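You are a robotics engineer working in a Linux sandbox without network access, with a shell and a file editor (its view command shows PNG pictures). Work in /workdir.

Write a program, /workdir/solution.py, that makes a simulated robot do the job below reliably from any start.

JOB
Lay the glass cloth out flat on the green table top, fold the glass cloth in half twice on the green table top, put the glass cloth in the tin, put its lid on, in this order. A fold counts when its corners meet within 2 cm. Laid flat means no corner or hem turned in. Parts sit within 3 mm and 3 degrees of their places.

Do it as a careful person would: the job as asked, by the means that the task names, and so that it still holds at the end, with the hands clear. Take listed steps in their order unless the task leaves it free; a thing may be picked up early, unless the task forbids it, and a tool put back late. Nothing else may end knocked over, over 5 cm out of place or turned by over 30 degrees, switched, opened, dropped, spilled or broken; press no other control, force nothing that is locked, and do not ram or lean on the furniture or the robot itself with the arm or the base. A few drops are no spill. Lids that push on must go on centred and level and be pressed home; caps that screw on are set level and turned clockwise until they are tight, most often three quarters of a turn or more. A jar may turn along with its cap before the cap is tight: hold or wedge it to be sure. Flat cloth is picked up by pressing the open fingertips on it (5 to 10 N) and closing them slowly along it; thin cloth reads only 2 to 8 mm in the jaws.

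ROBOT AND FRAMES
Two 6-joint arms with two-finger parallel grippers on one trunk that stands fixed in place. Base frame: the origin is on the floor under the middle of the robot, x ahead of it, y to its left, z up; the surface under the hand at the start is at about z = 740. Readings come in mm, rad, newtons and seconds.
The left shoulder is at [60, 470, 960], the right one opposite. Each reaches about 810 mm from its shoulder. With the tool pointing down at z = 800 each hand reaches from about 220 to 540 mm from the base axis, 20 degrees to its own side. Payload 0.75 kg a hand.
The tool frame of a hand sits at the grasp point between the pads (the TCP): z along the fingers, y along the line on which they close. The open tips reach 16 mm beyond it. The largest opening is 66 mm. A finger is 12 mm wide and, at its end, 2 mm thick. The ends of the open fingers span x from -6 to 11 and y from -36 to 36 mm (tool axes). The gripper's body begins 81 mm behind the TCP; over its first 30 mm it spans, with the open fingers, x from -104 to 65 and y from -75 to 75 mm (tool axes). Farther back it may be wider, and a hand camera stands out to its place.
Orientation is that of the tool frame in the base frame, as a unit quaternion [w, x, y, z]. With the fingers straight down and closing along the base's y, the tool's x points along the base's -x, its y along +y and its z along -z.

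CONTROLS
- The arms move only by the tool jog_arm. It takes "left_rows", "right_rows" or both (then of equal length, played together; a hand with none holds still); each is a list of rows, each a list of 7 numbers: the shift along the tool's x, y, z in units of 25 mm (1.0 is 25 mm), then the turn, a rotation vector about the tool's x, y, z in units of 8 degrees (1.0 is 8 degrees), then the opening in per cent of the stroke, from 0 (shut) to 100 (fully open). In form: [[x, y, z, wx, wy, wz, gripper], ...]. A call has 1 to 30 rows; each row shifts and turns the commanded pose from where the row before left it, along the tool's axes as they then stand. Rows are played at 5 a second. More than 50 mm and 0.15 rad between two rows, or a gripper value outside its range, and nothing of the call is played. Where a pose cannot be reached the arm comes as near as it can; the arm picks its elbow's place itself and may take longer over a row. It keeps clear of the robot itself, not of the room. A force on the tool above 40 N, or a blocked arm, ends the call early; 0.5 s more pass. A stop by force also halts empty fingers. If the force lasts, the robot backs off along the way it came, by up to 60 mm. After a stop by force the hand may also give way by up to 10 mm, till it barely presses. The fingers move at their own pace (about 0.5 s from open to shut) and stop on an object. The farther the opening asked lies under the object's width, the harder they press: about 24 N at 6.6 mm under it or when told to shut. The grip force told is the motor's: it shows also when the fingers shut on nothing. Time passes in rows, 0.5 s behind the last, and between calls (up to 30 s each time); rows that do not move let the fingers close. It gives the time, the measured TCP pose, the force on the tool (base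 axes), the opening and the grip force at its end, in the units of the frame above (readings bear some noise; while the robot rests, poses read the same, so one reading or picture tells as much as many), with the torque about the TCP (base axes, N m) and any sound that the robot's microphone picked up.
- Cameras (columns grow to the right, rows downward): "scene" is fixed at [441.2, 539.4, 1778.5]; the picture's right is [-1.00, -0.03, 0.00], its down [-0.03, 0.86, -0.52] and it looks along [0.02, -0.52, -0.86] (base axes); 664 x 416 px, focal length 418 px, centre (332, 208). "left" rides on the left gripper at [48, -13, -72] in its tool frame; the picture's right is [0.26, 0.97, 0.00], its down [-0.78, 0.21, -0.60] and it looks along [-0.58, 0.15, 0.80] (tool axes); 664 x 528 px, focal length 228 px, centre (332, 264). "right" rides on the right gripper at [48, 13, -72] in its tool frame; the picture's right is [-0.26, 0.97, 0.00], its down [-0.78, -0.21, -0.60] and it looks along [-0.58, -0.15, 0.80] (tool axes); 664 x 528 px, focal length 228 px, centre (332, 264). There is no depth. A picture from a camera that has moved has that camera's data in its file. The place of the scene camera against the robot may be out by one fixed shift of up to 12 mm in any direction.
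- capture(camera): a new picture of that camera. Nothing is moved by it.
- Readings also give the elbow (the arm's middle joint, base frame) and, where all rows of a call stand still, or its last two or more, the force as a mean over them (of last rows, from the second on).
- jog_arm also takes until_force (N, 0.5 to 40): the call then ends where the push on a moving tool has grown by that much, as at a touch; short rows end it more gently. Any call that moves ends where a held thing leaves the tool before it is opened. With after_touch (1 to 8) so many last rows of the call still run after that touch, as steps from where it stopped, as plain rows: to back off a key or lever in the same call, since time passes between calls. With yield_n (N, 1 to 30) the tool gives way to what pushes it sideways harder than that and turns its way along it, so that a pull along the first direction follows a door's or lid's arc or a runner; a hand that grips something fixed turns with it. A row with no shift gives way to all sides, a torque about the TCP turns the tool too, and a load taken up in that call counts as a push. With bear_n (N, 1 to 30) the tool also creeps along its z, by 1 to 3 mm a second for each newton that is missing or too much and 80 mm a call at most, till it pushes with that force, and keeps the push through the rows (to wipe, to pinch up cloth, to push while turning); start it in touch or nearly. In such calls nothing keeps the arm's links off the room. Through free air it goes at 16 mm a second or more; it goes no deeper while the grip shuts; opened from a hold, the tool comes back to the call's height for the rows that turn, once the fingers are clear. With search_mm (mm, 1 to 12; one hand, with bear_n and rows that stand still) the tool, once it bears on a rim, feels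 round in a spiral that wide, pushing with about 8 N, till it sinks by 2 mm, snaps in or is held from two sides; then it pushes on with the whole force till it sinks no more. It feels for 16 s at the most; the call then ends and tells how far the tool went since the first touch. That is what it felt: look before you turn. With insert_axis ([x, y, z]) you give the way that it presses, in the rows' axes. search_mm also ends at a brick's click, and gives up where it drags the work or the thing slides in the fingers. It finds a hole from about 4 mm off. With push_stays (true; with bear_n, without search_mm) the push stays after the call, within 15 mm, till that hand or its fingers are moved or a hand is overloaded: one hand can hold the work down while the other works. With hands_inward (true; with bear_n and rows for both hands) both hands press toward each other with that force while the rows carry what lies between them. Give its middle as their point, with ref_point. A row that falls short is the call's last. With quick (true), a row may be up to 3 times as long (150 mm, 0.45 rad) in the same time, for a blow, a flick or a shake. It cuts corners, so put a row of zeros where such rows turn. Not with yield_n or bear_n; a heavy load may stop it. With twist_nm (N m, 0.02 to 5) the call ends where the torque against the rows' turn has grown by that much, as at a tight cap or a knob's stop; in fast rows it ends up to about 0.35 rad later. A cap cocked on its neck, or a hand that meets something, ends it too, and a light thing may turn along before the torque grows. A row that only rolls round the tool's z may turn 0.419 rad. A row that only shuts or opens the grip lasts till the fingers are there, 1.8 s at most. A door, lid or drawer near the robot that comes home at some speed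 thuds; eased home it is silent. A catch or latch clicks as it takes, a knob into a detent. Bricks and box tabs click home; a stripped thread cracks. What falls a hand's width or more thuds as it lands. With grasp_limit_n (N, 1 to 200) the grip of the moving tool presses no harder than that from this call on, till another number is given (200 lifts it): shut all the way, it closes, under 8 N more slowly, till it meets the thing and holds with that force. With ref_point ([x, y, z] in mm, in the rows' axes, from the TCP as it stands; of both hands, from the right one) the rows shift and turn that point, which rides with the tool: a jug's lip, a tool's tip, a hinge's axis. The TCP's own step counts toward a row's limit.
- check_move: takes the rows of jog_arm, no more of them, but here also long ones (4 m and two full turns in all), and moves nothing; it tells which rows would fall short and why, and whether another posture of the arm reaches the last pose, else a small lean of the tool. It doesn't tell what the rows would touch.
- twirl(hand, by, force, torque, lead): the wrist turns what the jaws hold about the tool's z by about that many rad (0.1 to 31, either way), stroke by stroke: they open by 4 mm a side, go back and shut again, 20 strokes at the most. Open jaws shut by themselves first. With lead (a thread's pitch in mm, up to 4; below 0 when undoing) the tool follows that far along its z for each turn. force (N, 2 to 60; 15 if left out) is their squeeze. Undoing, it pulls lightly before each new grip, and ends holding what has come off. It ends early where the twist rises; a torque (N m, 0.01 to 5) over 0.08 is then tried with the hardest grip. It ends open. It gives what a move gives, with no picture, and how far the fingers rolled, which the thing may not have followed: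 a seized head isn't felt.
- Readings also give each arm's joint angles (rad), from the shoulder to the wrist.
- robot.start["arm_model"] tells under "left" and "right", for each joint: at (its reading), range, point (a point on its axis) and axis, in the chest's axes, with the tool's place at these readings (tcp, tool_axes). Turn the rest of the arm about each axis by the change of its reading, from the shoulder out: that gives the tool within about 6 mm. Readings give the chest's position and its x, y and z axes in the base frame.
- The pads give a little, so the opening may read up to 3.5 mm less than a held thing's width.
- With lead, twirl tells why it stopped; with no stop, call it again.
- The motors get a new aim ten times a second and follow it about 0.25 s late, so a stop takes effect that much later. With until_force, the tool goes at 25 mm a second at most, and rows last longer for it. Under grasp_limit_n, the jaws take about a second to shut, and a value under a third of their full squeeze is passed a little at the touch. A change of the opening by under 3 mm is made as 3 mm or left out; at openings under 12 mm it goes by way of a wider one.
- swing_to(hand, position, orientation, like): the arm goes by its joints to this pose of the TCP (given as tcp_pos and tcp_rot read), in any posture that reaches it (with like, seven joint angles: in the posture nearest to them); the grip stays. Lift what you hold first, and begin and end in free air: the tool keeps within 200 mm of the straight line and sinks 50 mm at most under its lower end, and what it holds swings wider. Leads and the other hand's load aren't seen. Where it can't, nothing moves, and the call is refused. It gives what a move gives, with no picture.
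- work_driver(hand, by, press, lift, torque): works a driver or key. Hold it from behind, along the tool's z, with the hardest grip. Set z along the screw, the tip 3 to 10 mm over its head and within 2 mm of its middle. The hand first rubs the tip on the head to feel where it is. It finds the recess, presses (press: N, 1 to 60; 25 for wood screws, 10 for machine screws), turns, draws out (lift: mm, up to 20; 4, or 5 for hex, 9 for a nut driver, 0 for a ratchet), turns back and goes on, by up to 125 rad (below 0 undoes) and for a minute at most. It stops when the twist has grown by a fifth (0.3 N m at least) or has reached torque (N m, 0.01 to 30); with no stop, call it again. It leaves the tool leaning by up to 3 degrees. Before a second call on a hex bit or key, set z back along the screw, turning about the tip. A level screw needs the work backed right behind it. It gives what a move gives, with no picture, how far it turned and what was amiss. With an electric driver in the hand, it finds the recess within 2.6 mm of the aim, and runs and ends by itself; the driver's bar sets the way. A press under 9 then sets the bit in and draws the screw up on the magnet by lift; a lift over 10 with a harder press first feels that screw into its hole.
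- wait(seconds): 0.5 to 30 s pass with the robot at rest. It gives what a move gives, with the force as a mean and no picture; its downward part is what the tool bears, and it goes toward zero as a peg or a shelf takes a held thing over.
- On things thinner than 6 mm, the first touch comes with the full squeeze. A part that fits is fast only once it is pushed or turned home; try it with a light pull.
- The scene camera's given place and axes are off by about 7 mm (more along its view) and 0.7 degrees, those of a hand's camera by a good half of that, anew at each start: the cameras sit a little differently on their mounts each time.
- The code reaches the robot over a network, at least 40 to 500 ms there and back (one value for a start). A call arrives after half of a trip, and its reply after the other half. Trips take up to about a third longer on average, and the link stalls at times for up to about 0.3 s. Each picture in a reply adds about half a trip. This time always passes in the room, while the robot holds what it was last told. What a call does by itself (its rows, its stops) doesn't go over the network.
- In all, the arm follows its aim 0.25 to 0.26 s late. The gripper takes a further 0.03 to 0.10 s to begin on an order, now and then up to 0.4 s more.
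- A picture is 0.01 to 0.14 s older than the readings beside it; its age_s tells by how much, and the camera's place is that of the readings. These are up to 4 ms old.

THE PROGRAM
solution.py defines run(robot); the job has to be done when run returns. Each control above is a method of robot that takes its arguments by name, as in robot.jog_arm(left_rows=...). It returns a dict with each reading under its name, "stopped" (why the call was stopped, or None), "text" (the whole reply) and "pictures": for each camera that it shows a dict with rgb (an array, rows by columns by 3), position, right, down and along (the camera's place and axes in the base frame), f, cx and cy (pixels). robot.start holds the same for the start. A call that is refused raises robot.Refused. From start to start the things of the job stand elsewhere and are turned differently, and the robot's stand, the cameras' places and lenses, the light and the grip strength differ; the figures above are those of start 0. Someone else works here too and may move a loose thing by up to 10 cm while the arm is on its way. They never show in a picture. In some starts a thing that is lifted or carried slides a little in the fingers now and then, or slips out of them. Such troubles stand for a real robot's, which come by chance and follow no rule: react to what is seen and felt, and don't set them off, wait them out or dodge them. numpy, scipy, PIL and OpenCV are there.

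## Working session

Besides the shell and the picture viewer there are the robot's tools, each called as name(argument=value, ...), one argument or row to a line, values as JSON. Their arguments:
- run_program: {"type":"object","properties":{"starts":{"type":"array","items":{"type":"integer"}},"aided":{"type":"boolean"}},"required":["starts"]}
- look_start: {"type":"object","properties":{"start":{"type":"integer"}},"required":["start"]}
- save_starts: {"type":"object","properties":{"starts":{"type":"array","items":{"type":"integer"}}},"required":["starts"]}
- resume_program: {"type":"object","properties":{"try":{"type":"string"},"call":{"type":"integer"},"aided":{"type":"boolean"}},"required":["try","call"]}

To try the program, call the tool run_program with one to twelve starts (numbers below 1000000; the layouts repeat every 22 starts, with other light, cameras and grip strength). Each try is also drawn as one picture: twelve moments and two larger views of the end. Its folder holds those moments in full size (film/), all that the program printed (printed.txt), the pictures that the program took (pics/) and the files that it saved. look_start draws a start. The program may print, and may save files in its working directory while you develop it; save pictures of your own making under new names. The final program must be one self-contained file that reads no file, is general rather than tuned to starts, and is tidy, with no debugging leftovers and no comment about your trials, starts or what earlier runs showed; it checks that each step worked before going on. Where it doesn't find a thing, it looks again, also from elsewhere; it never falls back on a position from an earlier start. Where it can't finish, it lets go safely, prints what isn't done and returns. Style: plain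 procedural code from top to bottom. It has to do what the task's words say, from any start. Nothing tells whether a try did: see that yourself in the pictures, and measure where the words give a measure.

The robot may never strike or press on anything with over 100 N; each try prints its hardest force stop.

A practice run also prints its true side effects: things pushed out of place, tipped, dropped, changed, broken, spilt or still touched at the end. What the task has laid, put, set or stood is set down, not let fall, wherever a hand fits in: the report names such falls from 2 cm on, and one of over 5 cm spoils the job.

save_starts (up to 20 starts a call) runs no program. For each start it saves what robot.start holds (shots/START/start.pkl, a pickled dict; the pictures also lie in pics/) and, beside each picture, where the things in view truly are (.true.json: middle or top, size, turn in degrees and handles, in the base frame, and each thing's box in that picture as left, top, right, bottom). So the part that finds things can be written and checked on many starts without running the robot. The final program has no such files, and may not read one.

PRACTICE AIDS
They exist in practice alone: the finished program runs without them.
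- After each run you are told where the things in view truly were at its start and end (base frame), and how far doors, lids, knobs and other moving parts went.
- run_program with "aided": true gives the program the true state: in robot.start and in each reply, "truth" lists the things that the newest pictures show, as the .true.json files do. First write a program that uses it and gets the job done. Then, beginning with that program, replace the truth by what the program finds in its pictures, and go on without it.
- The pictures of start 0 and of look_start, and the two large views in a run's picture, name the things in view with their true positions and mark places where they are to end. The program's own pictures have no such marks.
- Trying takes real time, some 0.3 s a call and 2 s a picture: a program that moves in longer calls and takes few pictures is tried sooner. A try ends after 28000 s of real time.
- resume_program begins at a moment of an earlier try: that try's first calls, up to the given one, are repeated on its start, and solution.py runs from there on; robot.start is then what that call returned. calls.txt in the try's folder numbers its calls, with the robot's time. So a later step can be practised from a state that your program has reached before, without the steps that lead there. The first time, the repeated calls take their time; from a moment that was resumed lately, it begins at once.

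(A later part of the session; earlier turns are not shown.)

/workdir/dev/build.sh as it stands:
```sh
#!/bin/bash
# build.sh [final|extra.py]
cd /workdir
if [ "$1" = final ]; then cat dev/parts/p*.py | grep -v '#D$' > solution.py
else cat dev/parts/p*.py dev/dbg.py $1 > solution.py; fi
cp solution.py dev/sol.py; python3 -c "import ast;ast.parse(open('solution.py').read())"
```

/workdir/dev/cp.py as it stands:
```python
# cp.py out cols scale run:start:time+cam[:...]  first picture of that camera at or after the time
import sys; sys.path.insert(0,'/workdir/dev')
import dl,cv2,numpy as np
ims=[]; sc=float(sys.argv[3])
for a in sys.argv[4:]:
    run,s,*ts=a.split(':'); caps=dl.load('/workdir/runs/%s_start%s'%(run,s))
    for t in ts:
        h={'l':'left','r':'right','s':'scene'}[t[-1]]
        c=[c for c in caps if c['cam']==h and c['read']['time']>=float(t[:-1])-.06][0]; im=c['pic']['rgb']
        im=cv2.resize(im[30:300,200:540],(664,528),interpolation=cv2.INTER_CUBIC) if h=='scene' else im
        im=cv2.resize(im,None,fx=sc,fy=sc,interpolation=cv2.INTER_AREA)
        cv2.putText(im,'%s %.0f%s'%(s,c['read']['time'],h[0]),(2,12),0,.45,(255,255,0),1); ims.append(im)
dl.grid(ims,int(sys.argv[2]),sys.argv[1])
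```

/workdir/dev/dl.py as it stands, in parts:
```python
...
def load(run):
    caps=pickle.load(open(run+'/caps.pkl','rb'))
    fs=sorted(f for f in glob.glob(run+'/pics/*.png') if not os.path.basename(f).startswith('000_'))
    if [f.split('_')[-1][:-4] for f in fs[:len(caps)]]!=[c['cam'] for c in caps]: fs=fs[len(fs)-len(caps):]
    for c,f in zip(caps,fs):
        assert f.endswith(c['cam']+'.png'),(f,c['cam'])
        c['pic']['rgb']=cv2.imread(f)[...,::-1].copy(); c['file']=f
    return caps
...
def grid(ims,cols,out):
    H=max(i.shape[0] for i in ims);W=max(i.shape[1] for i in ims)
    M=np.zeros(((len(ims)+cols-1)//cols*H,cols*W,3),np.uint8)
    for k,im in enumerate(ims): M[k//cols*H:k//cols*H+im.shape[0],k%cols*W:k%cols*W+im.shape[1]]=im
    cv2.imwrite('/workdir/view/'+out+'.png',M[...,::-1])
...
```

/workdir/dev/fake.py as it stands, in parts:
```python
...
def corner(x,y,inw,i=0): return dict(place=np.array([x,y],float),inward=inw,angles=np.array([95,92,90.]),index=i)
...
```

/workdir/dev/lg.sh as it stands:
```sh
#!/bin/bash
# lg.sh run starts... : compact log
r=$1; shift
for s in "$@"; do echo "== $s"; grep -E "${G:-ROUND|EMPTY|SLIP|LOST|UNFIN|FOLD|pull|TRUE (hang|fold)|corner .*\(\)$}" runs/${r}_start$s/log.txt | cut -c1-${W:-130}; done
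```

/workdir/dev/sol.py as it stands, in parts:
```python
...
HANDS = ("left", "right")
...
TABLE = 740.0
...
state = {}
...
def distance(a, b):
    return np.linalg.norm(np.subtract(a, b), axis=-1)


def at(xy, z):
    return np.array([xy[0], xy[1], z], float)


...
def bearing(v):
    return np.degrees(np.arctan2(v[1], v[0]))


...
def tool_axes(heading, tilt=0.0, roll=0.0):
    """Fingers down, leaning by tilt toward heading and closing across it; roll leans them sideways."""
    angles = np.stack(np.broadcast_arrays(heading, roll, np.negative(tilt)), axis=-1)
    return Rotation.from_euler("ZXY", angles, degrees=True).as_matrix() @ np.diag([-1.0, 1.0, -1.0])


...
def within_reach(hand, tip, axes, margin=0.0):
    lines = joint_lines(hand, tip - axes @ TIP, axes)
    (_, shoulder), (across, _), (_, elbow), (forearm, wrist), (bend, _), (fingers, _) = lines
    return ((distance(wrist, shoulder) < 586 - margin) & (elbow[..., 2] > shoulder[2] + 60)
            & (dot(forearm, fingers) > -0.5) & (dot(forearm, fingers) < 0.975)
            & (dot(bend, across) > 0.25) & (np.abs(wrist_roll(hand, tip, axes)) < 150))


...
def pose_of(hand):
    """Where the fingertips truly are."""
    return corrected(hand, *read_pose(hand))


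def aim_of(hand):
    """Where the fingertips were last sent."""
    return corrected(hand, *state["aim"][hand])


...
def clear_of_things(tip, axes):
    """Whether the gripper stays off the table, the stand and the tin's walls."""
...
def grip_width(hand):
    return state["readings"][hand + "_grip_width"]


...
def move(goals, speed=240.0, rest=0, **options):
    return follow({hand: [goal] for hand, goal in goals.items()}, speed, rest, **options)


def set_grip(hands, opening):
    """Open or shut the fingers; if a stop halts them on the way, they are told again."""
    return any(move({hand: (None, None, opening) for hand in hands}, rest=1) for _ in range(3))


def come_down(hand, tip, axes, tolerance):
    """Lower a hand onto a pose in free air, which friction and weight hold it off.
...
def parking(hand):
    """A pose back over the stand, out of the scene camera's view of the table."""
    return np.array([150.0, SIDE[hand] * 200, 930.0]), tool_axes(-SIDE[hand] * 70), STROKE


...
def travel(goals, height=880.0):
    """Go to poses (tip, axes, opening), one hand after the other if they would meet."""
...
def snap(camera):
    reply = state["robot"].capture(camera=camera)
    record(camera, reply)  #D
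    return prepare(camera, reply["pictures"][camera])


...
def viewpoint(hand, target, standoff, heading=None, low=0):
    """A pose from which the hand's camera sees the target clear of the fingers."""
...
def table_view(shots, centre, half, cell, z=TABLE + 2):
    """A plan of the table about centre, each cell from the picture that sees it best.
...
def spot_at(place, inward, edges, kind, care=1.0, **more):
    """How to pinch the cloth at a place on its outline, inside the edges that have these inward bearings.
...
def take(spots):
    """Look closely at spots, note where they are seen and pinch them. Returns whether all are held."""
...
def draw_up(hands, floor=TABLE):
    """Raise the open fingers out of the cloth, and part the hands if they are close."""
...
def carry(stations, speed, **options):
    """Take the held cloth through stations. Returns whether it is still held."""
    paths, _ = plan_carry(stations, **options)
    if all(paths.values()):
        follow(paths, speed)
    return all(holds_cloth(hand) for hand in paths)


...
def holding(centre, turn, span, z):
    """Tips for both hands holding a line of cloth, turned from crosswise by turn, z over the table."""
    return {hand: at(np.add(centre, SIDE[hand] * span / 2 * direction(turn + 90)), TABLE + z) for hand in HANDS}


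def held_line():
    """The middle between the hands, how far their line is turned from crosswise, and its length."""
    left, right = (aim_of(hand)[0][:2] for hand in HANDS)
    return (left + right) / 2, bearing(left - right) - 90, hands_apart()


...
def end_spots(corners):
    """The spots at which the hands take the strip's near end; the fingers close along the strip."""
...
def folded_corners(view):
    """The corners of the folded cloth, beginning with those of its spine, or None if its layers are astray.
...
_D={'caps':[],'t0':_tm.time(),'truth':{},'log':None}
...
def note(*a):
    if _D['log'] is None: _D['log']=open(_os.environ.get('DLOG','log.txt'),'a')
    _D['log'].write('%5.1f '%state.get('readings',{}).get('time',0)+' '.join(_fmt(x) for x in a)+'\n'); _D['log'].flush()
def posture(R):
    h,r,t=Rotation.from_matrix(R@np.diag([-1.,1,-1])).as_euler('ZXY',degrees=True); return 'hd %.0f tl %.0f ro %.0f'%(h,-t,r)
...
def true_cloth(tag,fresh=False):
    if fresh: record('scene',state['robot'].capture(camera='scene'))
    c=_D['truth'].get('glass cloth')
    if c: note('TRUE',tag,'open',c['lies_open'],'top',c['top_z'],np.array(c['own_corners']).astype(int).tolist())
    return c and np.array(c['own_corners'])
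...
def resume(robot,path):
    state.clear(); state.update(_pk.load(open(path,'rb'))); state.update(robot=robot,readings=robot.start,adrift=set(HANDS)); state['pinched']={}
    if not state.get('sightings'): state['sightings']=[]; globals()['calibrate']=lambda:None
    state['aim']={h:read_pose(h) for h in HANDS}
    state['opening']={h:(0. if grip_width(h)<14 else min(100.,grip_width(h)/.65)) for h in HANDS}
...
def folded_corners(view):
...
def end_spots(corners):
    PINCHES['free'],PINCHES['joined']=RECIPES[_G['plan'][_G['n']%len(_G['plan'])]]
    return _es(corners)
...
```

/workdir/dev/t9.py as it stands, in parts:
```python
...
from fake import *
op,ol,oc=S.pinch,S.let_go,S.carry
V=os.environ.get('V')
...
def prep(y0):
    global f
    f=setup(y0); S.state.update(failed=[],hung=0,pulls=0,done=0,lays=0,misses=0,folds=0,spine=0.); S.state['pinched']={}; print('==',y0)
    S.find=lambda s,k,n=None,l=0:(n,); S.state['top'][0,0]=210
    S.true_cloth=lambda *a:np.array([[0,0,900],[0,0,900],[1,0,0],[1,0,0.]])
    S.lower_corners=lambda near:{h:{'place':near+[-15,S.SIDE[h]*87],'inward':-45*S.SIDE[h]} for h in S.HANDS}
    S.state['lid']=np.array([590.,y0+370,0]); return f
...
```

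```bash
cd /workdir
sed -n 90,98p runs/043_start6/calls.txt | cut -c1-120; grep -n -E "STATE|ROUND" runs/043_start6/log.txt | head; cat dev/parts/p2.py | sed -n 1,243p
```

```text
90 130.9 s jog_arm
91 132.4 s jog_arm
92 137.0 s jog_arm
93 138.6 s jog_arm
94 141.1 s jog_arm
95 141.2 s capture
96 141.4 s capture
97 141.6 s capture
98 141.8 s capture
39: 27.6 ROUND 0 0 area 0.21
42: 27.6 STATE r0
122: 83.9 ROUND 0 1 area 1.03
125: 83.9 STATE r1
172:120.6 ROUND 1 1 area 0.53
175:120.6 STATE r2
201:141.1 ROUND 1 1 area 0.52
204:141.1 STATE r3
263:194.9 ROUND 2 1 area 0.57
266:194.9 STATE r4

# ---------------------------------------------------------------- pictures

def colour_classes(shot):
    """Sort the pixels into green table, blue tinware and white or red cloth."""
    smooth = cv2.GaussianBlur(shot["rgb"].astype(np.float32), (0, 0), 0.7)
    log = np.log(smooth + 6)
    green = log[..., 1] - (log[..., 0] + log[..., 2]) / 2
    blue = log[..., 2] - log[..., 0]
    table = (green > 0.14) & (smooth[..., 1] > 70)
    if shot["camera"] not in state["table colour"] or table.mean() > 0.2:
        state["table colour"][shot["camera"]] = [
            np.median(channel[table]) for channel in (green, blue, smooth[..., 1])]
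    green0, blue0, light = state["table colour"][shot["camera"]]
    shot["smooth"], shot["light"] = smooth, light
    shot["green"] = (green > green0 - 0.11) & (smooth[..., 1] > 0.2 * light)
    shot["blue"] = ~shot["green"] & (blue > blue0 + 0.14) & (smooth[..., 2] > 0.12 * light)
    shot["white"] = ~shot["green"] & (blue < blue0 + 0.06) & (smooth.max(axis=2) > 0.55 * light)
    red = log[..., 0] - log[..., 1]
    shot["red"] = np.clip(red - np.median(red[shot["white"]]) if shot["white"].any() else red, 0, 0.5)


def prepare(camera, picture):
    shot = {"camera": camera, "rgb": picture["rgb"], "f": picture["f"],
            "centre": np.array([picture["cx"], picture["cy"]], float),
            "position": np.array(picture["position"], float),
            "axes": np.array([picture[k] for k in ("right", "down", "along")], float).T}
    colour_classes(shot)
    if camera in HANDS:
        shot["tcp"], shot["tool"] = read_pose(camera)
        shot["lines"] = joint_lines(camera, shot["tcp"], shot["tool"])
        if grip_width(camera) > 60:
            measure_mount(shot)
    return shot


def snap(camera):
    reply = state["robot"].capture(camera=camera)
    record(camera, reply)  #D
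    return prepare(camera, reply["pictures"][camera])


def camera_pose(shot):
    """The calibrated place and axes of the camera that took the picture."""
    camera = shot["camera"]
    offsets = state["offsets"][camera]
    if camera == "scene":
        turn = cv2.Rodrigues(np.radians(offsets[3:]))[0]
        return shot["position"] + offsets[:3], turn @ shot["axes"]
    turn, shift = misalignment(shot["lines"], offsets)
    position = shot["position"] + shot["tool"] @ state["mount"][camera]
    return turn @ position + shift, turn @ shot["axes"]


def project(shot, points, camera=None):
    position, axes = camera or camera_pose(shot)
    seen = (points - position) @ axes
    return seen[..., :2] / np.maximum(seen[..., 2:], 1.0) * shot["f"] + shot["centre"]


def on_plane(shot, pixels, z):
    """Where the rays through these pixels meet the level plane at height z."""
    position, axes = camera_pose(shot)
    flat = (np.atleast_2d(pixels) - shot["centre"]) / shot["f"]
    rays = np.c_[flat, np.ones(len(flat))] @ axes.T
    return position[:2] + rays[:, :2] * (z - position[2]) / np.minimum(rays[:, 2:], -0.05)


def measure_mount(shot):
    """Learn how the camera sits on its hand from the open fingertips in the picture."""
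    hand = shot["camera"]
    half = grip_width(hand) / 2 + 0.5
    tips = shot["tcp"] + np.array([[8.6, half, 16.7], [8.6, -half, 16.7]]) @ shot["tool"].T

    def seen_with(mount):
        return project(shot, tips, (shot["position"] + shot["tool"] @ mount, shot["axes"]))

    nominal, found = seen_with(np.zeros(3)), []
    for pixel, opposite in zip(nominal, nominal[::-1]):
        left, top = (pixel - 32).astype(int)
        window = shot["smooth"][top:top + 65, left:left + 65].max(axis=2)
        dark, bright = np.percentile(window, [6, 65])
        if dark > 0.6 * bright:
            return
        rows, cols = np.nonzero(largest_blob(window < (dark + bright) / 2))
        end = np.argmax(0.6 * np.sign(opposite[0] - pixel[0]) * cols - rows)
        if min(cols[end], rows[end], 64 - cols[end]) < 3:
            return
        found.append([left + cols[end] + 0.5, top + rows[end] + 0.5])
    fit = least_squares(lambda mount: (seen_with(mount) - found).ravel(), np.zeros(3))
    if np.abs(fit.fun).max() < 2 and np.linalg.norm(fit.x) < 14:
        state["mounts seen"][hand].append(fit.x)
        state["mount"][hand] = np.median(state["mounts seen"][hand], axis=0)


def largest_blob(mask):
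    count, labels, stats, _ = cv2.connectedComponentsWithStats(mask.astype(np.uint8))
    return labels == 1 + np.argmax(stats[1:, 4]) if count > 1 else mask


def outlines(mask):
    found, _ = cv2.findContours(mask.astype(np.uint8), cv2.RETR_EXTERNAL, cv2.CHAIN_APPROX_NONE)
    return sorted((c[:, 0] for c in found), key=cv2.contourArea, reverse=True)


def viewpoint(hand, target, standoff, heading=None, low=0):
    """A pose from which the hand's camera sees the target clear of the fingers."""
    headings = [azimuth(hand, target)] if heading is None else [heading, azimuth(hand, target)]
    for heading in headings:
        for tilt in range(low, 66, 3):
            axes = tool_axes(heading, tilt)
            lens = target - standoff * axes @ unit([-0.085, 0.0, 1.0])
            tip = lens + axes @ (TIP - [48.0, 0.0, -72.0])
            if within_reach(hand, tip, axes):
                return tip, axes, STROKE
    raise Unfinished("a place is too far off to look at")


# ---------------------------------------------------------------- tin and lid

def solid(kind, place, lift=0.0):
    """Corners of the tin or of the lid's plate, standing at place (x, y, yaw)."""
    if kind == "tin":
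        quarter, levels = [(TIN_HALF - 4.5, TIN_HALF), (TIN_HALF, TIN_HALF - 4.5)], (TABLE, TIN_RIM)
    else:
        quarter, levels = [(LID_HALF, LID_HALF)], (LID_PLATE - 2, LID_PLATE + 0.5)
    corners = np.array([[sx * x, sy * y, z + lift] for x, y in quarter
                        for sx in (1, -1) for sy in (1, -1) for z in levels])
    return corners @ about_z(place[2]).T + at(place, 0)


def hull_distance(corners, pixels):
    """Signed distance of each pixel from the convex outline of the corners."""
    hull = corners[cv2.convexHull(corners.astype(np.float32), returnPoints=False)[:, 0]]
    sides = np.roll(hull, -1, axis=0) - hull
    normals = np.c_[sides[:, 1], -sides[:, 0]] / np.linalg.norm(sides, axis=1)[:, None]
    return (pixels @ normals.T - (normals * hull).sum(axis=1)).max(axis=1)


def blue_edge(shot, outline):
    """The parts of a blue blob's outline that border on the table, to a fraction of a pixel."""
    along = np.roll(outline, -4, axis=0) - np.roll(outline, 4, axis=0)
    normals = np.c_[-along[:, 1], along[:, 0]] / (np.linalg.norm(along, axis=1)[:, None] + 1e-9)
    probes = outline[:, None] + np.arange(-3, 4.1, 0.5)[:, None] * normals[:, None]
    rows, cols = probes[..., 1], probes[..., 0]
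    blueness = shot["smooth"][..., 2] - shot["smooth"][..., 1]
    profile = map_coordinates(blueness, [rows, cols], order=1, mode="nearest")
    inner, outer = profile[:, :2].mean(axis=1), profile[:, -2:].mean(axis=1)
    on_table = map_coordinates(shot["green"].astype(np.uint8), [rows[:, -1], cols[:, -1]], order=0)
    share = np.clip((profile - outer[:, None]) / (inner - outer + 1e-6)[:, None], 0, 1)
    edge = outline + (share.sum(axis=1) * 0.5 - 3.25)[:, None] * normals + 0.5
    return edge[(on_table > 0) & (inner - outer > 15)]


def blue_blobs(shot):
    """The outlines of all blue things in the picture, and their edges against the table."""
    blobs = [c for c in outlines(shot["blue"]) if cv2.contourArea(c) > 150]
    return blobs, np.vstack([np.zeros((0, 2))] + [blue_edge(shot, c) for c in blobs])


def shows_knob(shot, place):
    """Whether there is something dark where the knob of a lid at this place would be."""
    def brightness(radius, heights):
        probes = np.array([at(place[:2] + radius * direction(angle), z)
                           for angle in range(0, 360, 30) for z in heights])
        return map_coordinates(shot["smooth"][..., 2], project(shot, probes).T[::-1] - 0.5, order=1)

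    note("knob", shot["camera"], place, np.percentile(brightness(6, (756, 764, 772)), 30) / np.median(brightness(45, [751])))  #D
    return np.percentile(brightness(6, (756, 764, 772)), 30) < 0.8 * np.median(brightness(45, [751]))


def find(shot, kind, near=None, lift=0.0):
    """Fit the tin or the lid, raised by lift, to the picture. Returns (place, edge pixels) or None."""
    top = lift + (TIN_RIM if kind == "tin" else LID_PLATE)
    blobs, edges = blue_blobs(shot)
    best = None
    for blob in blobs[:4]:
        spread = on_plane(shot, blob, top).astype(np.float32)
        middle, size, yaw = cv2.minAreaRect(spread)
        starts = [np.array([*middle, yaw])] if 120 < max(size) < 400 else []
        if near is not None and np.median(square_distance(spread, near)) < 170:
            starts.append(np.array(near, float))
        for place in starts:
            for reach in (190, 165):
                edge = edges[square_distance(on_plane(shot, edges, top), place) < reach]
                if len(edge) < 60:
                    break
                edge = edge[::len(edge) // 150 + 1]
                fit = least_squares(lambda p: hull_distance(project(shot, solid(kind, p, lift)), edge),
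                                    place, loss="soft_l1", f_scale=0.5)
                place = fit.x
            else:
                scale = np.linalg.norm(camera_pose(shot)[0] - at(place, top)) / shot["f"]
                misfit = np.percentile(np.abs(fit.fun), 70) * scale
                local = (on_plane(shot, edge, top) - place[:2]) @ about_z(place[2])[:2, :2]
                sure = 0.1 < np.mean(np.abs(local[:, 0]) > np.abs(local[:, 1])) < 0.9
                if near is None:
                    likely = shows_knob(shot, place) == (kind == "lid")
                else:
                    likely = np.linalg.norm(place[:2] - near[:2]) < 150
                if sure and likely and misfit < 18 and (best is None or misfit < best[0]):
                    best = (misfit, place, edge[np.abs(fit.fun) * scale < 3 * misfit + 3])
    note("find", shot["camera"], kind, best and best[:2], best and len(best[2]))  #D
    return best and best[1:]


def calibrate():
    """Fit the scene camera's pose and the joints' offsets to all sightings of tin and lid.

    A sighting is a thing at rest with its edges in pictures from several cameras.
    """
    sightings, cameras = state["sightings"], ("scene",) + HANDS
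    spread = np.array([7, 7, 8, 0.45, 0.45, 0.45] + [1.5, 0.6, 0.6, 3.5, 2.5, 4.0] * 2)
    working = {}
    for hand in HANDS:
        tcp = at(state["shoulder"][hand][:2] + 500 * direction(-SIDE[hand] * 40), TABLE + 20)
        working[hand] = tcp, joint_lines(hand, tcp, tool_axes(0))

    def misfits(values):
        state["offsets"].update(zip(cameras, values[:18].reshape(3, 6)))
        terms = [0.3 * values[:18] / spread]
        for hand, (tcp, lines) in working.items():
            turn, shift = misalignment(lines, state["offsets"][hand])
            terms.append(0.3 * (turn @ tcp + shift - tcp) / 4.0)
        for sighting, place in zip(sightings, values[18:].reshape(-1, 3)):
            sighting["place"] = place
            for shot, edge in sighting["views"]:
                error = hull_distance(project(shot, solid(sighting["kind"], place)), edge)
                terms.append(error / (1 + error ** 2) ** 0.25 * np.sqrt(25 / len(edge)))
        return np.concatenate(terms)

    first = np.concatenate([state["offsets"][c] for c in cameras] + [s["place"] for s in sightings])
    fit = least_squares(misfits, first, max_nfev=25)
    misfits(fit.x)
    note("calibrated", state["offsets"], state["mount"], [s["place"] for s in sightings], fit.cost)  #D


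def find_table(shot):
    """The green top's extent: least and greatest x and y."""
    green = cv2.morphologyEx(shot["green"].astype(np.uint8), cv2.MORPH_OPEN, np.ones((5, 5)))
    rim = on_plane(shot, outlines(green)[0] + 0.5, TABLE)
    return np.percentile(rim, [3, 97], axis=0)
```

```bash
cd /workdir; cat > dev/x24.py <<'EOF'
def tell(tag,hand='right',pics='lr'):
    c=true_cloth(tag,True); tip=pose_of(hand)[0]
    if 'near' not in _D: _D['near']=list(np.argsort(c[:,0])[:2])
    near=_D['near']; far=[i for i in range(4) if i not in near]
    note('ENDS',tag,'top',*[c[i].astype(int).tolist() for i in near],'low',*[c[i].astype(int).tolist() for i in far],'hp %.0f lp %.0f'%(distance(*c[near]),distance(*c[far])),'max %.0f xy %.0f'%(max(distance(a,b) for a in c for b in c),max(distance(a[:2],b[:2]) for a in c for b in c)),'tip',tip.round().astype(int).tolist(),posture(pose_of(hand)[1]),'g',[grip_width(h) for h in HANDS])
    for h in HANDS:
        if h[0] in pics: snap(h)
    return c[near],c[far]
def run(robot):
    resume(robot,'/workdir/runs/043_start6/state_r3.pkl'); state['pinched']={}
    view=table_view([snap(c) for c in HANDS+('scene',)],np.array([458.,0]),330,1.5); cs=folded_corners(view)
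    tell('before',pics='')
    near=sorted(cs,key=lambda c:c['place'][0])[:2]; mid=(near[0]['place']+near[1]['place'])/2; along=bearing(view['centre']-mid)
    spot=dict(spot_at(mid,along,[along],'free',care=5.),heading=along+90)
    travel({'left':viewpoint('left',np.array([370.,70,770]),300,heading=-90,low=45)})
    if not take({'right':spot}): return
    tell('taken'); y=mid[1]
    C=lambda pts,sp=100: carry([{'right':np.array([x,y,TABLE+z])} for x,z in pts],sp,upright=False)
    C([(mid[0]+45,60)],80); tell('lifted')
    C([(280,110),(240,150)]); _,low=tell('out'); xf=low[:,0].mean()
    C([(xf-170,150),(xf-110,135)]); tell('apex')
    C([(xf-60,100),(xf-38,55)]); tell('A55')
    C([(xf-30,16)],60); tell('Alaid')
    C([(xf-38,55),(xf-60,100),(xf-10,110),(xf+25,85),(xf+20,55)]); _,low=tell('over'); xf=low[:,0].mean()
    C([(xf-5,35),(xf-30,16)],60); tell('Blaid')
    set_grip(['right'],32); tell('opened')
    draw_up(['right']); tell('up')
EOF
dev/build.sh dev/x24.py
```

```text
(no output)
```

resume_program(
  try="043_start6",
  call=94,
  aided=true,
)

```text
start 6: the program ran to its end; ended at 186 s after 56 calls; force stops 0; side effects: none; picture: runs/045_start6/film.png
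truly, at the start (base frame, mm): glass cloth middle [465.0, -1.0, 764.0], its own corners [[409.0, 48.0, 749.0], [372.0, -93.0, 741.0], [538.0, -2.0, 747.0], [461.0, 72.0, 741.0]], 22% lying open; green table top top [570.0, -35.0, 740.0], turned 90.0 degrees; tin top [410.0, -380.0, 744.0], turned -90.0 degrees; tin lid middle [450.0, 277.0, 757.0], turned -157.0 degrees; tin middle [410.0, -380.0, 765.0], turned -90.0 degrees
truly, at the end (base frame, mm): glass cloth middle [452.0, 0.0, 747.0], its own corners [[465.0, 55.0, 747.0], [503.0, 68.0, 741.0], [505.0, 68.0, 742.0], [467.0, 80.0, 747.0]], 23% lying open; green table top top [570.0, -35.0, 740.0], turned 90.0 degrees; tin top [410.0, -380.0, 744.0], turned -90.0 degrees; tin lid middle [589.0, 333.0, 757.0], turned 180.0 degrees; blue sample tube middle [459.0, 529.0, 785.0], turned -90.0 degrees; yellow sample tube middle [507.0, 529.0, 785.0], turned -90.0 degrees; tin middle [410.0, -380.0, 765.0], turned -90.0 degrees; centrifuge tube rack middle [435.0, 575.0, 755.0], turned -90.0 degrees; red sample tube middle [507.0, 575.0, 785.0], turned -90.0 degrees
```

```bash
cd /workdir; G='ENDS|EMPTY|LOST' W=200 dev/lg.sh 045 6; cat > dev/seq.py <<'EOF'
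# seq.py run start cams scale cols [tags]: pictures at each ENDS line
import sys,re,subprocess
run,s,cams,sc,cols=sys.argv[1:6]; tags=sys.argv[6:]
L=[l.split() for l in open('/workdir/runs/%s_start%s/log.txt'%(run,s)) if ' ENDS ' in l]
ts=[l[0]+c for l in L if (l[2] in tags if tags else l[2]!='before') for c in cams]
subprocess.run(['python3','/workdir/dev/cp.py','a',cols,sc,':'.join([run,s]+ts)])
EOF
python3 dev/seq.py 045 6 l 0.6 4
```

```text
== 6
141.1 ENDS before top (289 89 753) (290 89 754) low (632 70 747) (634 71 752) hp 1 lp 5 max 345 xy 345 tip (461 -183 1007) hd 90 tl 15 ro 1 g (66.0 66.0)
163.7 ENDS taken top (284 76 755) (286 77 757) low (632 70 747) (634 71 752) hp 3 lp 5 max 350 xy 350 tip (308 2 744) hd 87 tl -1 ro -2 g (66.0 4.0)
165.5 ENDS lifted top (282 64 747) (286 61 750) low (632 70 747) (634 71 751) hp 6 lp 5 max 352 xy 352 tip (314 -2 775) hd 87 tl -3 ro 1 g (66.0 4.0)
168.1 ENDS out top (194 42 841) (198 48 849) low (506 71 746) (507 72 751) hp 11 lp 5 max 327 xy 314 tip (242 4 871) hd 87 tl -2 ro 1 g (66.0 4.0)
171.0 ENDS apex top (342 52 858) (345 57 866) low (506 71 747) (508 72 751) hp 10 lp 5 max 201 xy 167 tip (393 6 867) hd 87 tl 9 ro 0 g (66.0 4.0)
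173.6 ENDS A55 top (419 61 803) (421 64 801) low (506 71 747) (508 72 751) hp 4 lp 5 max 104 xy 90 tip (465 5 789) hd 87 tl 19 ro 0 g (66.0 4.0)
175.6 ENDS Alaid top (430 50 778) (440 70 770) low (503 72 747) (504 73 753) hp 24 lp 6 max 82 xy 77 tip (472 5 748) hd 87 tl 19 ro 1 g (66.0 4.7)
179.4 ENDS over top (479 50 764) (484 57 769) low (505 71 744) (507 72 747) hp 10 lp 4 max 39 xy 36 tip (523 3 781) hd 87 tl 24 ro -9 g (66.0 4.0)
181.9 ENDS Blaid top (461 53 748) (460 75 748) low (498 71 741) (500 72 743) hp 22 lp 3 max 44 xy 43 tip (478 4 749) hd 87 tl 20 ro 1 g (66.0 4.0)
183.7 ENDS opened top (466 53 746) (465 79 748) low (503 71 741) (506 72 743) hp 26 lp 4 max 44 xy 44 tip (476 5 748) hd 87 tl 19 ro 1 g (66.0 31.9)
185.6 ENDS up top (465 55 747) (467 80 747) low (503 68 741) (505 68 742) hp 25 lp 2 max 42 xy 42 tip (470 -2 798) hd 87 tl 18 ro 2 g (66.0 31.9)
```

View /workdir/view/a.png

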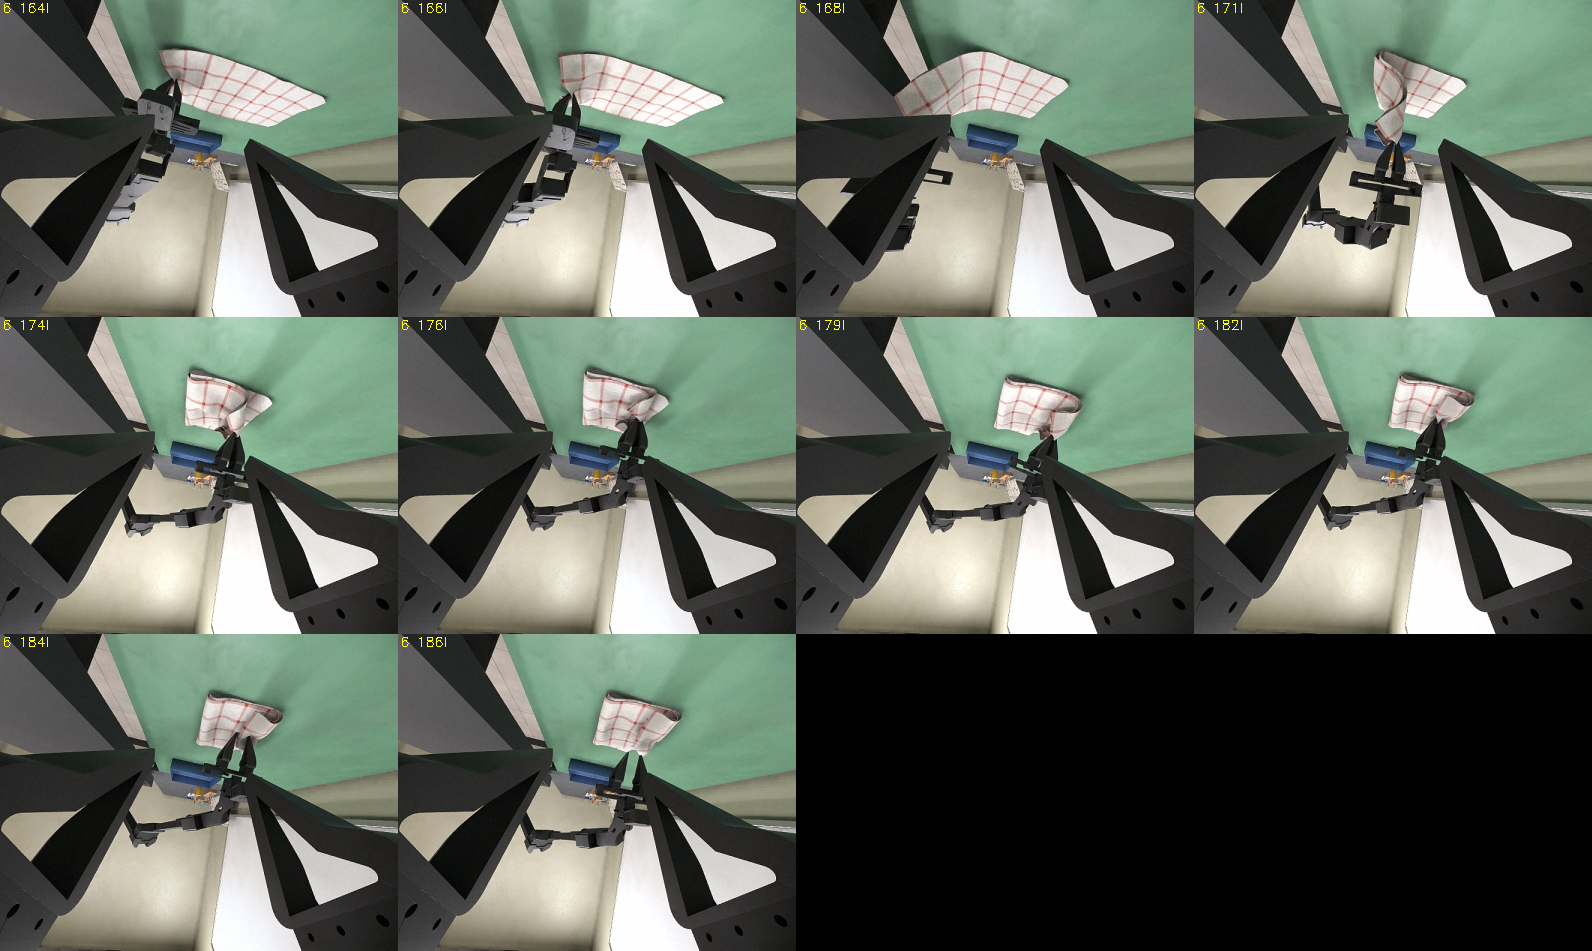

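```bash
cd /workdir; cat > dev/zq.py <<'EOF'
# zq.py run start cam cols x0 y0 w h [tags]: zoomed, upright crops at each ENDS line
import sys; sys.path.insert(0,'/workdir/dev')
import dl,cv2,numpy as np
run,s,cam,cols=sys.argv[1:5]; x0,y0,w,h=map(int,sys.argv[5:9]); tags=sys.argv[9:]
L=[l.split() for l in open('/workdir/runs/%s_start%s/log.txt'%(run,s)) if ' ENDS ' in l]
caps=dl.load('/workdir/runs/%s_start%s'%(run,s)); ims=[]; k=1600/int(cols)/w
for l in L:
    if (l[2] not in tags) if tags else l[2]=='before': continue
    for cm in cam:
        c=[c for c in caps if c['cam'][0]==cm and c['read']['time']>=float(l[0])-.06]
        if not c: continue
        im=c[0]['pic']['rgb'][y0:y0+h,x0:x0+w]
        im=cv2.resize(np.ascontiguousarray(im if cm=='s' else im[::-1,::-1]),None,fx=k,fy=k,interpolation=cv2.INTER_CUBIC)
        cv2.putText(im,l[2]+' '+cm,(2,14),0,.5,(255,255,0),1); ims.append(im)
dl.grid(ims,int(cols),'a')
EOF
python3 dev/zq.py 045 6 l 4 230 70 260 190 taken lifted apex A55 Alaid over Blaid up
```

```text
(no output)
```

View /workdir/view/a.png

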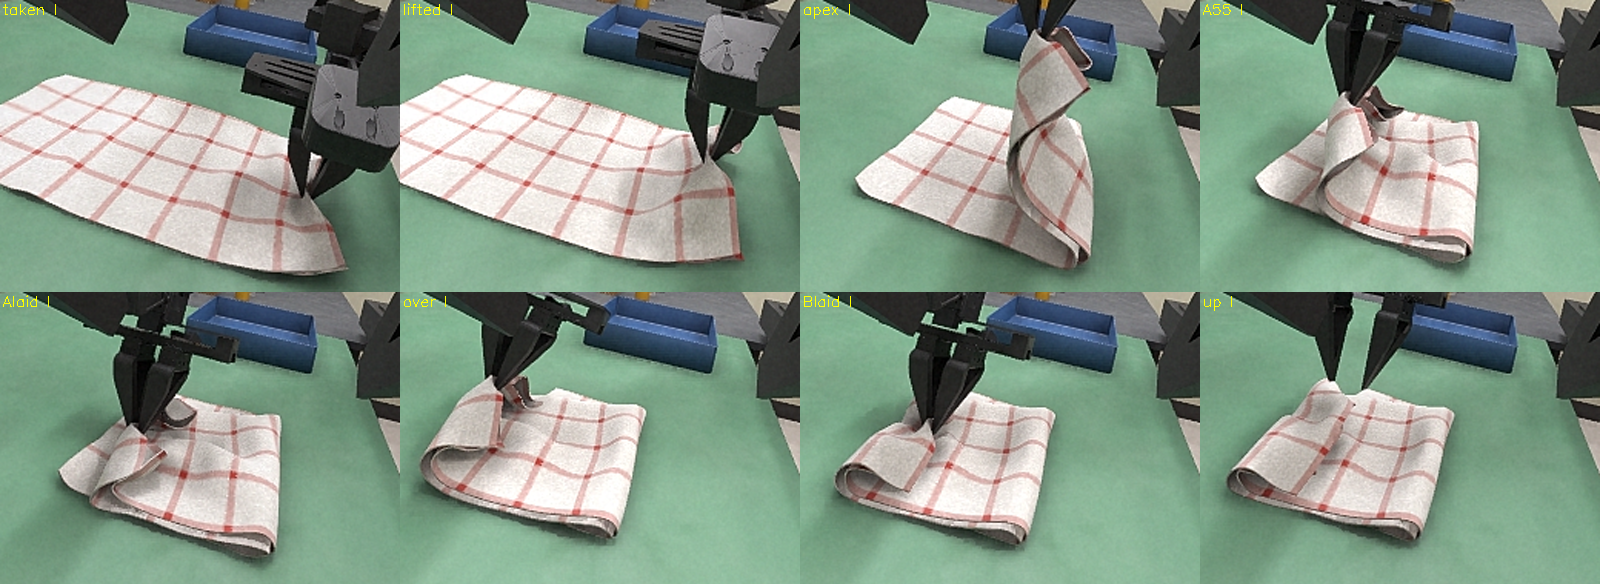

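```bash
cd /workdir; cat > dev/t13.py <<'EOF'
import sys; sys.path.insert(0,'/workdir/dev')
import t9, sol as S, numpy as np
from fake import show
f=t9.prep(-35)
for x in (400,430,460,490,520):
  for y in (75,150):
    for hand,hd in (('left',90),('left',-90)):
        out=[]
        for lean in (0,15,30,45):
            L=S.cv2.Rodrigues(np.radians(lean)*np.array([0,1.,0]))[0]
            ok=[t for t in range(-45,46,5) if S.within_reach(hand,np.array([x,y,755.]),L@S.tool_axes(hd,t)) and S.clear_of_things(np.array([x,y,755.]),L@S.tool_axes(hd,t))]
            out.append('%d:%s'%(lean,(ok[0],ok[-1]) if ok else '-'))
        print(x,y,hand,hd,out)
print(S.cv2.Rodrigues(np.radians(30)*np.array([0,1.,0]))[0]@S.tool_axes(90)[:,2])
EOF
cd /tmp; sed -i 's/^S.pinch,S.let_go/S.pinch,S.let_go/' /workdir/dev/t9.py; python3 /workdir/dev/t13.py
```

```text
== -35
400 75 left 90 ['0:(-35, 20)', '15:(-35, 10)', '30:(-30, -5)', '45:-']
400 75 left -90 ['0:(-20, 40)', '15:(-5, 45)', '30:(10, 35)', '45:-']
400 150 left 90 ['0:(-35, 40)', '15:(-35, 30)', '30:(-30, 15)', '45:-']
400 150 left -90 ['0:(-35, 40)', '15:(-30, 45)', '30:(-15, 35)', '45:-']
430 75 left 90 ['0:(-35, 15)', '15:(-35, 0)', '30:(-30, -15)', '45:-']
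430 75 left -90 ['0:(-10, 45)', '15:(0, 45)', '30:(20, 35)', '45:-']
430 150 left 90 ['0:(-35, 35)', '15:(-35, 20)', '30:(-30, 5)', '45:-']
430 150 left -90 ['0:(-35, 40)', '15:(-20, 45)', '30:(0, 35)', '45:-']
460 75 left 90 ['0:(-35, 5)', '15:(-35, -10)', '30:(-30, -25)', '45:-']
460 75 left -90 ['0:(-5, 45)', '15:(10, 45)', '30:(30, 35)', '45:-']
460 150 left 90 ['0:(-35, 30)', '15:(-35, 10)', '30:(-30, -10)', '45:-']
460 150 left -90 ['0:(-25, 45)', '15:(-10, 45)', '30:(10, 35)', '45:-']
490 75 left 90 ['0:(-35, 0)', '15:(-35, -20)', '30:-', '45:-']
490 75 left -90 ['0:(5, 45)', '15:(20, 45)', '30:-', '45:-']
490 150 left 90 ['0:(-35, 20)', '15:(-35, 0)', '30:(-30, -20)', '45:-']
490 150 left -90 ['0:(-20, 45)', '15:(0, 45)', '30:(25, 35)', '45:-']
520 75 left 90 ['0:(-35, -10)', '15:(-35, -30)', '30:-', '45:-']
520 75 left -90 ['0:(10, 45)', '15:(35, 45)', '30:-', '45:-']
520 150 left 90 ['0:(-35, 10)', '15:(-35, -10)', '30:-', '45:-']
520 150 left -90 ['0:(-10, 45)', '15:(15, 45)', '30:-', '45:-']
[-0.5  0.  -0.9]
```

```bash
cd /workdir; cat > dev/xb.py <<'EOF'
def tell(tag,hand='left',pics='lr'):
    c=true_cloth(tag,True); tip=pose_of(hand)[0]
    if 'near' not in _D: _D['near']=list(np.argsort(c[:,0])[:2])
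    near=_D['near']; far=[i for i in range(4) if i not in near]
    note('ENDS',tag,'top',*[c[i].astype(int).tolist() for i in near],'low',*[c[i].astype(int).tolist() for i in far],'hp %.0f lp %.0f'%(distance(*c[near]),distance(*c[far])),'max %.0f xy %.0f'%(max(distance(a,b) for a in c for b in c),max(distance(a[:2],b[:2]) for a in c for b in c)),'tip',tip.round().astype(int).tolist(),posture(pose_of(hand)[1]),'g',[grip_width(h) for h in HANDS])
    for h in HANDS:
        if h[0] in pics: snap(h)
    return c[near],c[far]
def strip(robot):
    resume(robot,'/workdir/runs/043_start6/state_r3.pkl'); state['pinched']={}
    view=table_view([snap(c) for c in HANDS+('scene',)],np.array([458.,0]),330,1.5); cs=folded_corners(view)
    tell('before',pics=''); return view,cs
def still(n=2): move({h:(None,None,None) for h in HANDS},rest=n)
EOF
cat dev/xb.py - > dev/x25.py <<'EOF'
def run(robot):
    view,cs=strip(robot); spots=end_spots(cs)
    if not take(spots): return
    tell('taken'); (x,y),lie,span=held_line()
    C=lambda pts,sp=100,lean=0: carry([holding([x,y],0,span,z) for x,z in pts],sp,upright=False,lean=-lean)
    C([(x+25,60),(280,130),(215,185)]); _,low=tell('out',pics=''); xf=low[:,0].mean(); y=low[:,1].mean()-14-span/2
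    C([(xf-150,160)],lean=10); C([(xf-80,125),(xf-30,75),(xf-14,35)],lean=30); still(); _,low=tell('near'); xf=low[:,0].mean()
    tr=np.mean([aim_of(h)[0]-pose_of(h)[0] for h in HANDS],axis=0); y+=tr[1]
    C([(xf-10+tr[0],15)],50,lean=30); still(); tell('laid')
    set_grip(HANDS,32); tell('opened')
    move({h:(aim_of(h)[0]+[40,0,50],None,None) for h in HANDS},speed=80); top,low=tell('up',pics='')
    travel({'left':parking('left'),'right':viewpoint('right',at(low[0],750),170,heading=60,low=45)}); tell('look',pics='r')
    c=low.mean(axis=0); ax=tool_axes(0,40)
    travel({'right':parking('right'),'left':(np.array([c[0]-60,c[1]-14,800]),ax,8)})
    come_down('left',np.array([c[0]-55,c[1]-14,752.]),ax,2.); tell('start',pics='l')
    a=aim_of('left')[0]; move({'left':(a+[60,0,-3],None,None)},speed=50,rest=2); tell('mid',pics='l')
    move({'left':(a+[90,0,-7],None,None)},speed=50,rest=2); tell('end',pics='l')
    draw_up(['left']); top,low=tell('ploughed',pics='')
    travel({'left':viewpoint('left',at(low[0],750),170,heading=-90,low=50)}); tell('look2',pics='l')
EOF
dev/build.sh dev/x25.py
```

```text
(no output)
```

resume_program(
  try="043_start6",
  call=94,
  aided=true,
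)

```text
start 6: the program crashed; ended at 183 s after 40 calls; force stops 0; side effects: none; picture: runs/046_start6/film.png
truly, at the start (base frame, mm): glass cloth middle [465.0, -1.0, 764.0], its own corners [[409.0, 48.0, 749.0], [372.0, -93.0, 741.0], [538.0, -2.0, 747.0], [461.0, 72.0, 741.0]], 22% lying open; green table top top [570.0, -35.0, 740.0], turned 90.0 degrees; tin top [410.0, -380.0, 744.0], turned -90.0 degrees; tin lid middle [450.0, 277.0, 757.0], turned -157.0 degrees; tin middle [410.0, -380.0, 765.0], turned -90.0 degrees
truly, at the end (base frame, mm): glass cloth middle [372.0, 7.0, 744.0], its own corners [[458.0, 95.0, 743.0], [434.0, 96.0, 741.0], [435.0, 99.0, 743.0], [464.0, 98.0, 741.0]], 28% lying open; green table top top [570.0, -35.0, 740.0], turned 90.0 degrees; tin lid middle [589.0, 333.0, 757.0], turned 180.0 degrees; tin middle [410.0, -380.0, 765.0], turned -90.0 degrees; blue sample tube middle [459.0, 529.0, 785.0], turned -90.0 degrees; yellow sample tube middle [507.0, 529.0, 785.0], turned -90.0 degrees
Traceback (most recent call last):
  File "solution.py", line 2073, in run
    travel({'left':parking('left'),'right':viewpoint('right',at(low[0],750),170,heading=60,low=45)}); tell('look',pics='r')
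                                           ~~~~~~~~~^^^^^^^^^^^^^^^^^^^^^^^^^^^^^^^^^^^^^^^^^^^^^^
  File "solution.py", line 524, in viewpoint
    raise Unfinished("a place is too far off to look at")
<run_path>.Unfinished: a place is too far off to look at
```

```bash
cd /workdir; G='ENDS|EMPTY|LOST' W=200 dev/lg.sh 046 6; python3 dev/cp.py a 4 0.6 046:6:$(grep -E "ENDS (taken|near|laid|opened|start|mid|end|look2) " runs/046_start6/log.txt | awk '{printf "%sl:",$1}')$(grep -E "ENDS look " runs/046_start6/log.txt | awk '{printf "%sr",$1}')
```

```text
== 6
141.1 ENDS before top (289 89 753) (290 89 754) low (632 70 747) (634 71 752) hp 1 lp 5 max 345 xy 345 tip (455 185 1004) hd -90 tl 15 ro -1 g (66.0 66.0)
166.2 ENDS taken top (311 84 766) (314 88 773) low (632 71 747) (633 73 751) hp 9 lp 5 max 323 xy 322 tip (308 77 743) hd 86 tl 1 ro -1 g (3.1 6.8)
170.1 ENDS out top (220 89 933) (223 90 939) low (433 95 747) (434 97 751) hp 7 lp 5 max 285 xy 214 tip (216 78 911) hd 86 tl -8 ro 1 g (3.1 4.3)
176.1 ENDS near top (425 92 786) (430 93 788) low (434 95 747) (434 96 753) hp 5 lp 6 max 41 xy 10 tip (411 82 765) hd 85 tl -11 ro 31 g (3.1 4.0)
179.3 ENDS laid top (440 94 765) (445 94 768) low (431 95 741) (433 97 743) hp 6 lp 3 max 30 xy 14 tip (425 81 746) hd 85 tl -17 ro 31 g (3.4 4.3)
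181.0 ENDS opened top (452 93 765) (457 93 767) low (433 96 745) (434 99 747) hp 5 lp 4 max 33 xy 24 tip (424 82 748) hd 84 tl -17 ro 31 g (29.8 30.7)
183.0 LOST None ((left [469.4 89.1 815.3] [486.7 91.2 828.0]) (right [473.1 -67.3 810.9] [489.2 -66.0 832.8])) (left hand out of reach, approached as far as the arm can: row 3 (row 3: joint 2 at its e
183.0 ENDS up top (458 95 743) (464 98 741) low (434 96 741) (435 99 743) hp 7 lp 4 max 30 xy 30 tip (455 82 792) hd 84 tl -18 ro 29 g (31.6 32.5)Traceback (most recent call last):
  File "/workdir/dev/cp.py", line 8, in <module>
    h={'l':'left','r':'right','s':'scene'}[t[-1]]
                                           ~^^^^
IndexError: string index out of range
```

View /workdir/view/a.png

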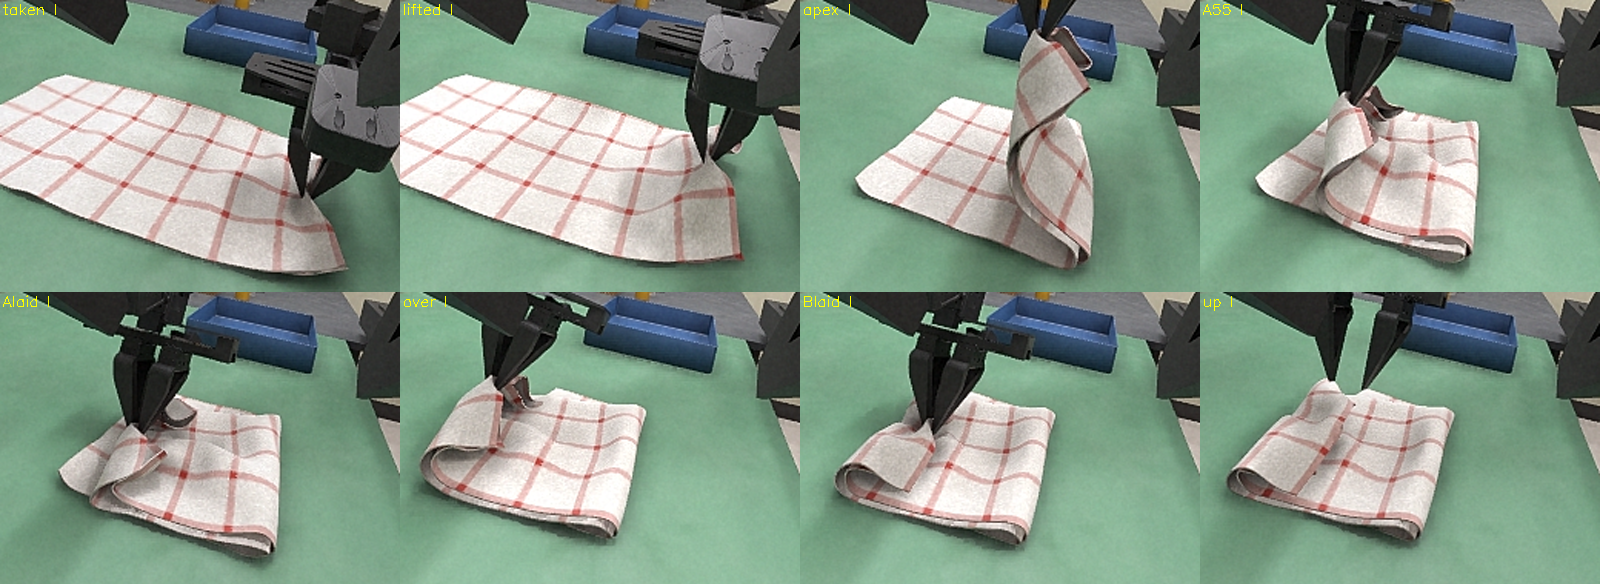

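```bash
cd /workdir; cat > dev/curl.py <<'EOF'
import sys,re,glob,numpy as np
for run in sys.argv[1:]:
  for d in sorted(glob.glob('/workdir/runs/%s_start*'%run)):
    lays=[];last=None;prev=None;k=0
    for l in open(d+'/log.txt'):
        w=l.split()
        if w[1]=='lay': lays.append('in' if float(w[2])>float(w[3]) else 'OUT')
        if w[1]=='TRUE' and w[2]=='survey': last=np.array(eval(l[l.index('[['):]))
        if w[1]=='ROUND':
            f=int(w[2])
            if f==1 and prev is not None and prev[0]==0:
                c0,c1=prev[1],last; o=np.argsort(c0[:,0]); near=sorted(o[:2],key=lambda i:-c0[i,1]); far=sorted(o[2:],key=lambda i:-c0[i,1])
                print(d[-11:],'%-22s'%'-'.join(lays),'flat near',c0[near,2]-741,'far',c0[far,2]-741,'| strip near-half',c1[near,2]-741,'far-half',c1[far,2]-741,' d',[(c1[a]-c1[b])[:2].tolist() for a,b in zip(far,near)]); lays=[]
            prev=(f,last)
EOF
python3 dev/curl.py 042 043 044; python3 dev/cp.py a 4 0.6 046:6:$(grep -E "ENDS (taken|near|laid|opened) " runs/046_start6/log.txt | awk '{printf "%sl:%sr:",$1,$1}' | sed 's/:$//')
```

```text
Traceback (most recent call last):
  File "/workdir/dev/curl.py", line 8, in <module>
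    if w[1]=='TRUE' and w[2]=='survey': last=np.array(eval(l[l.index('[['):]))
                                                             ~~~~~~~^^^^^^
ValueError: substring not found
```

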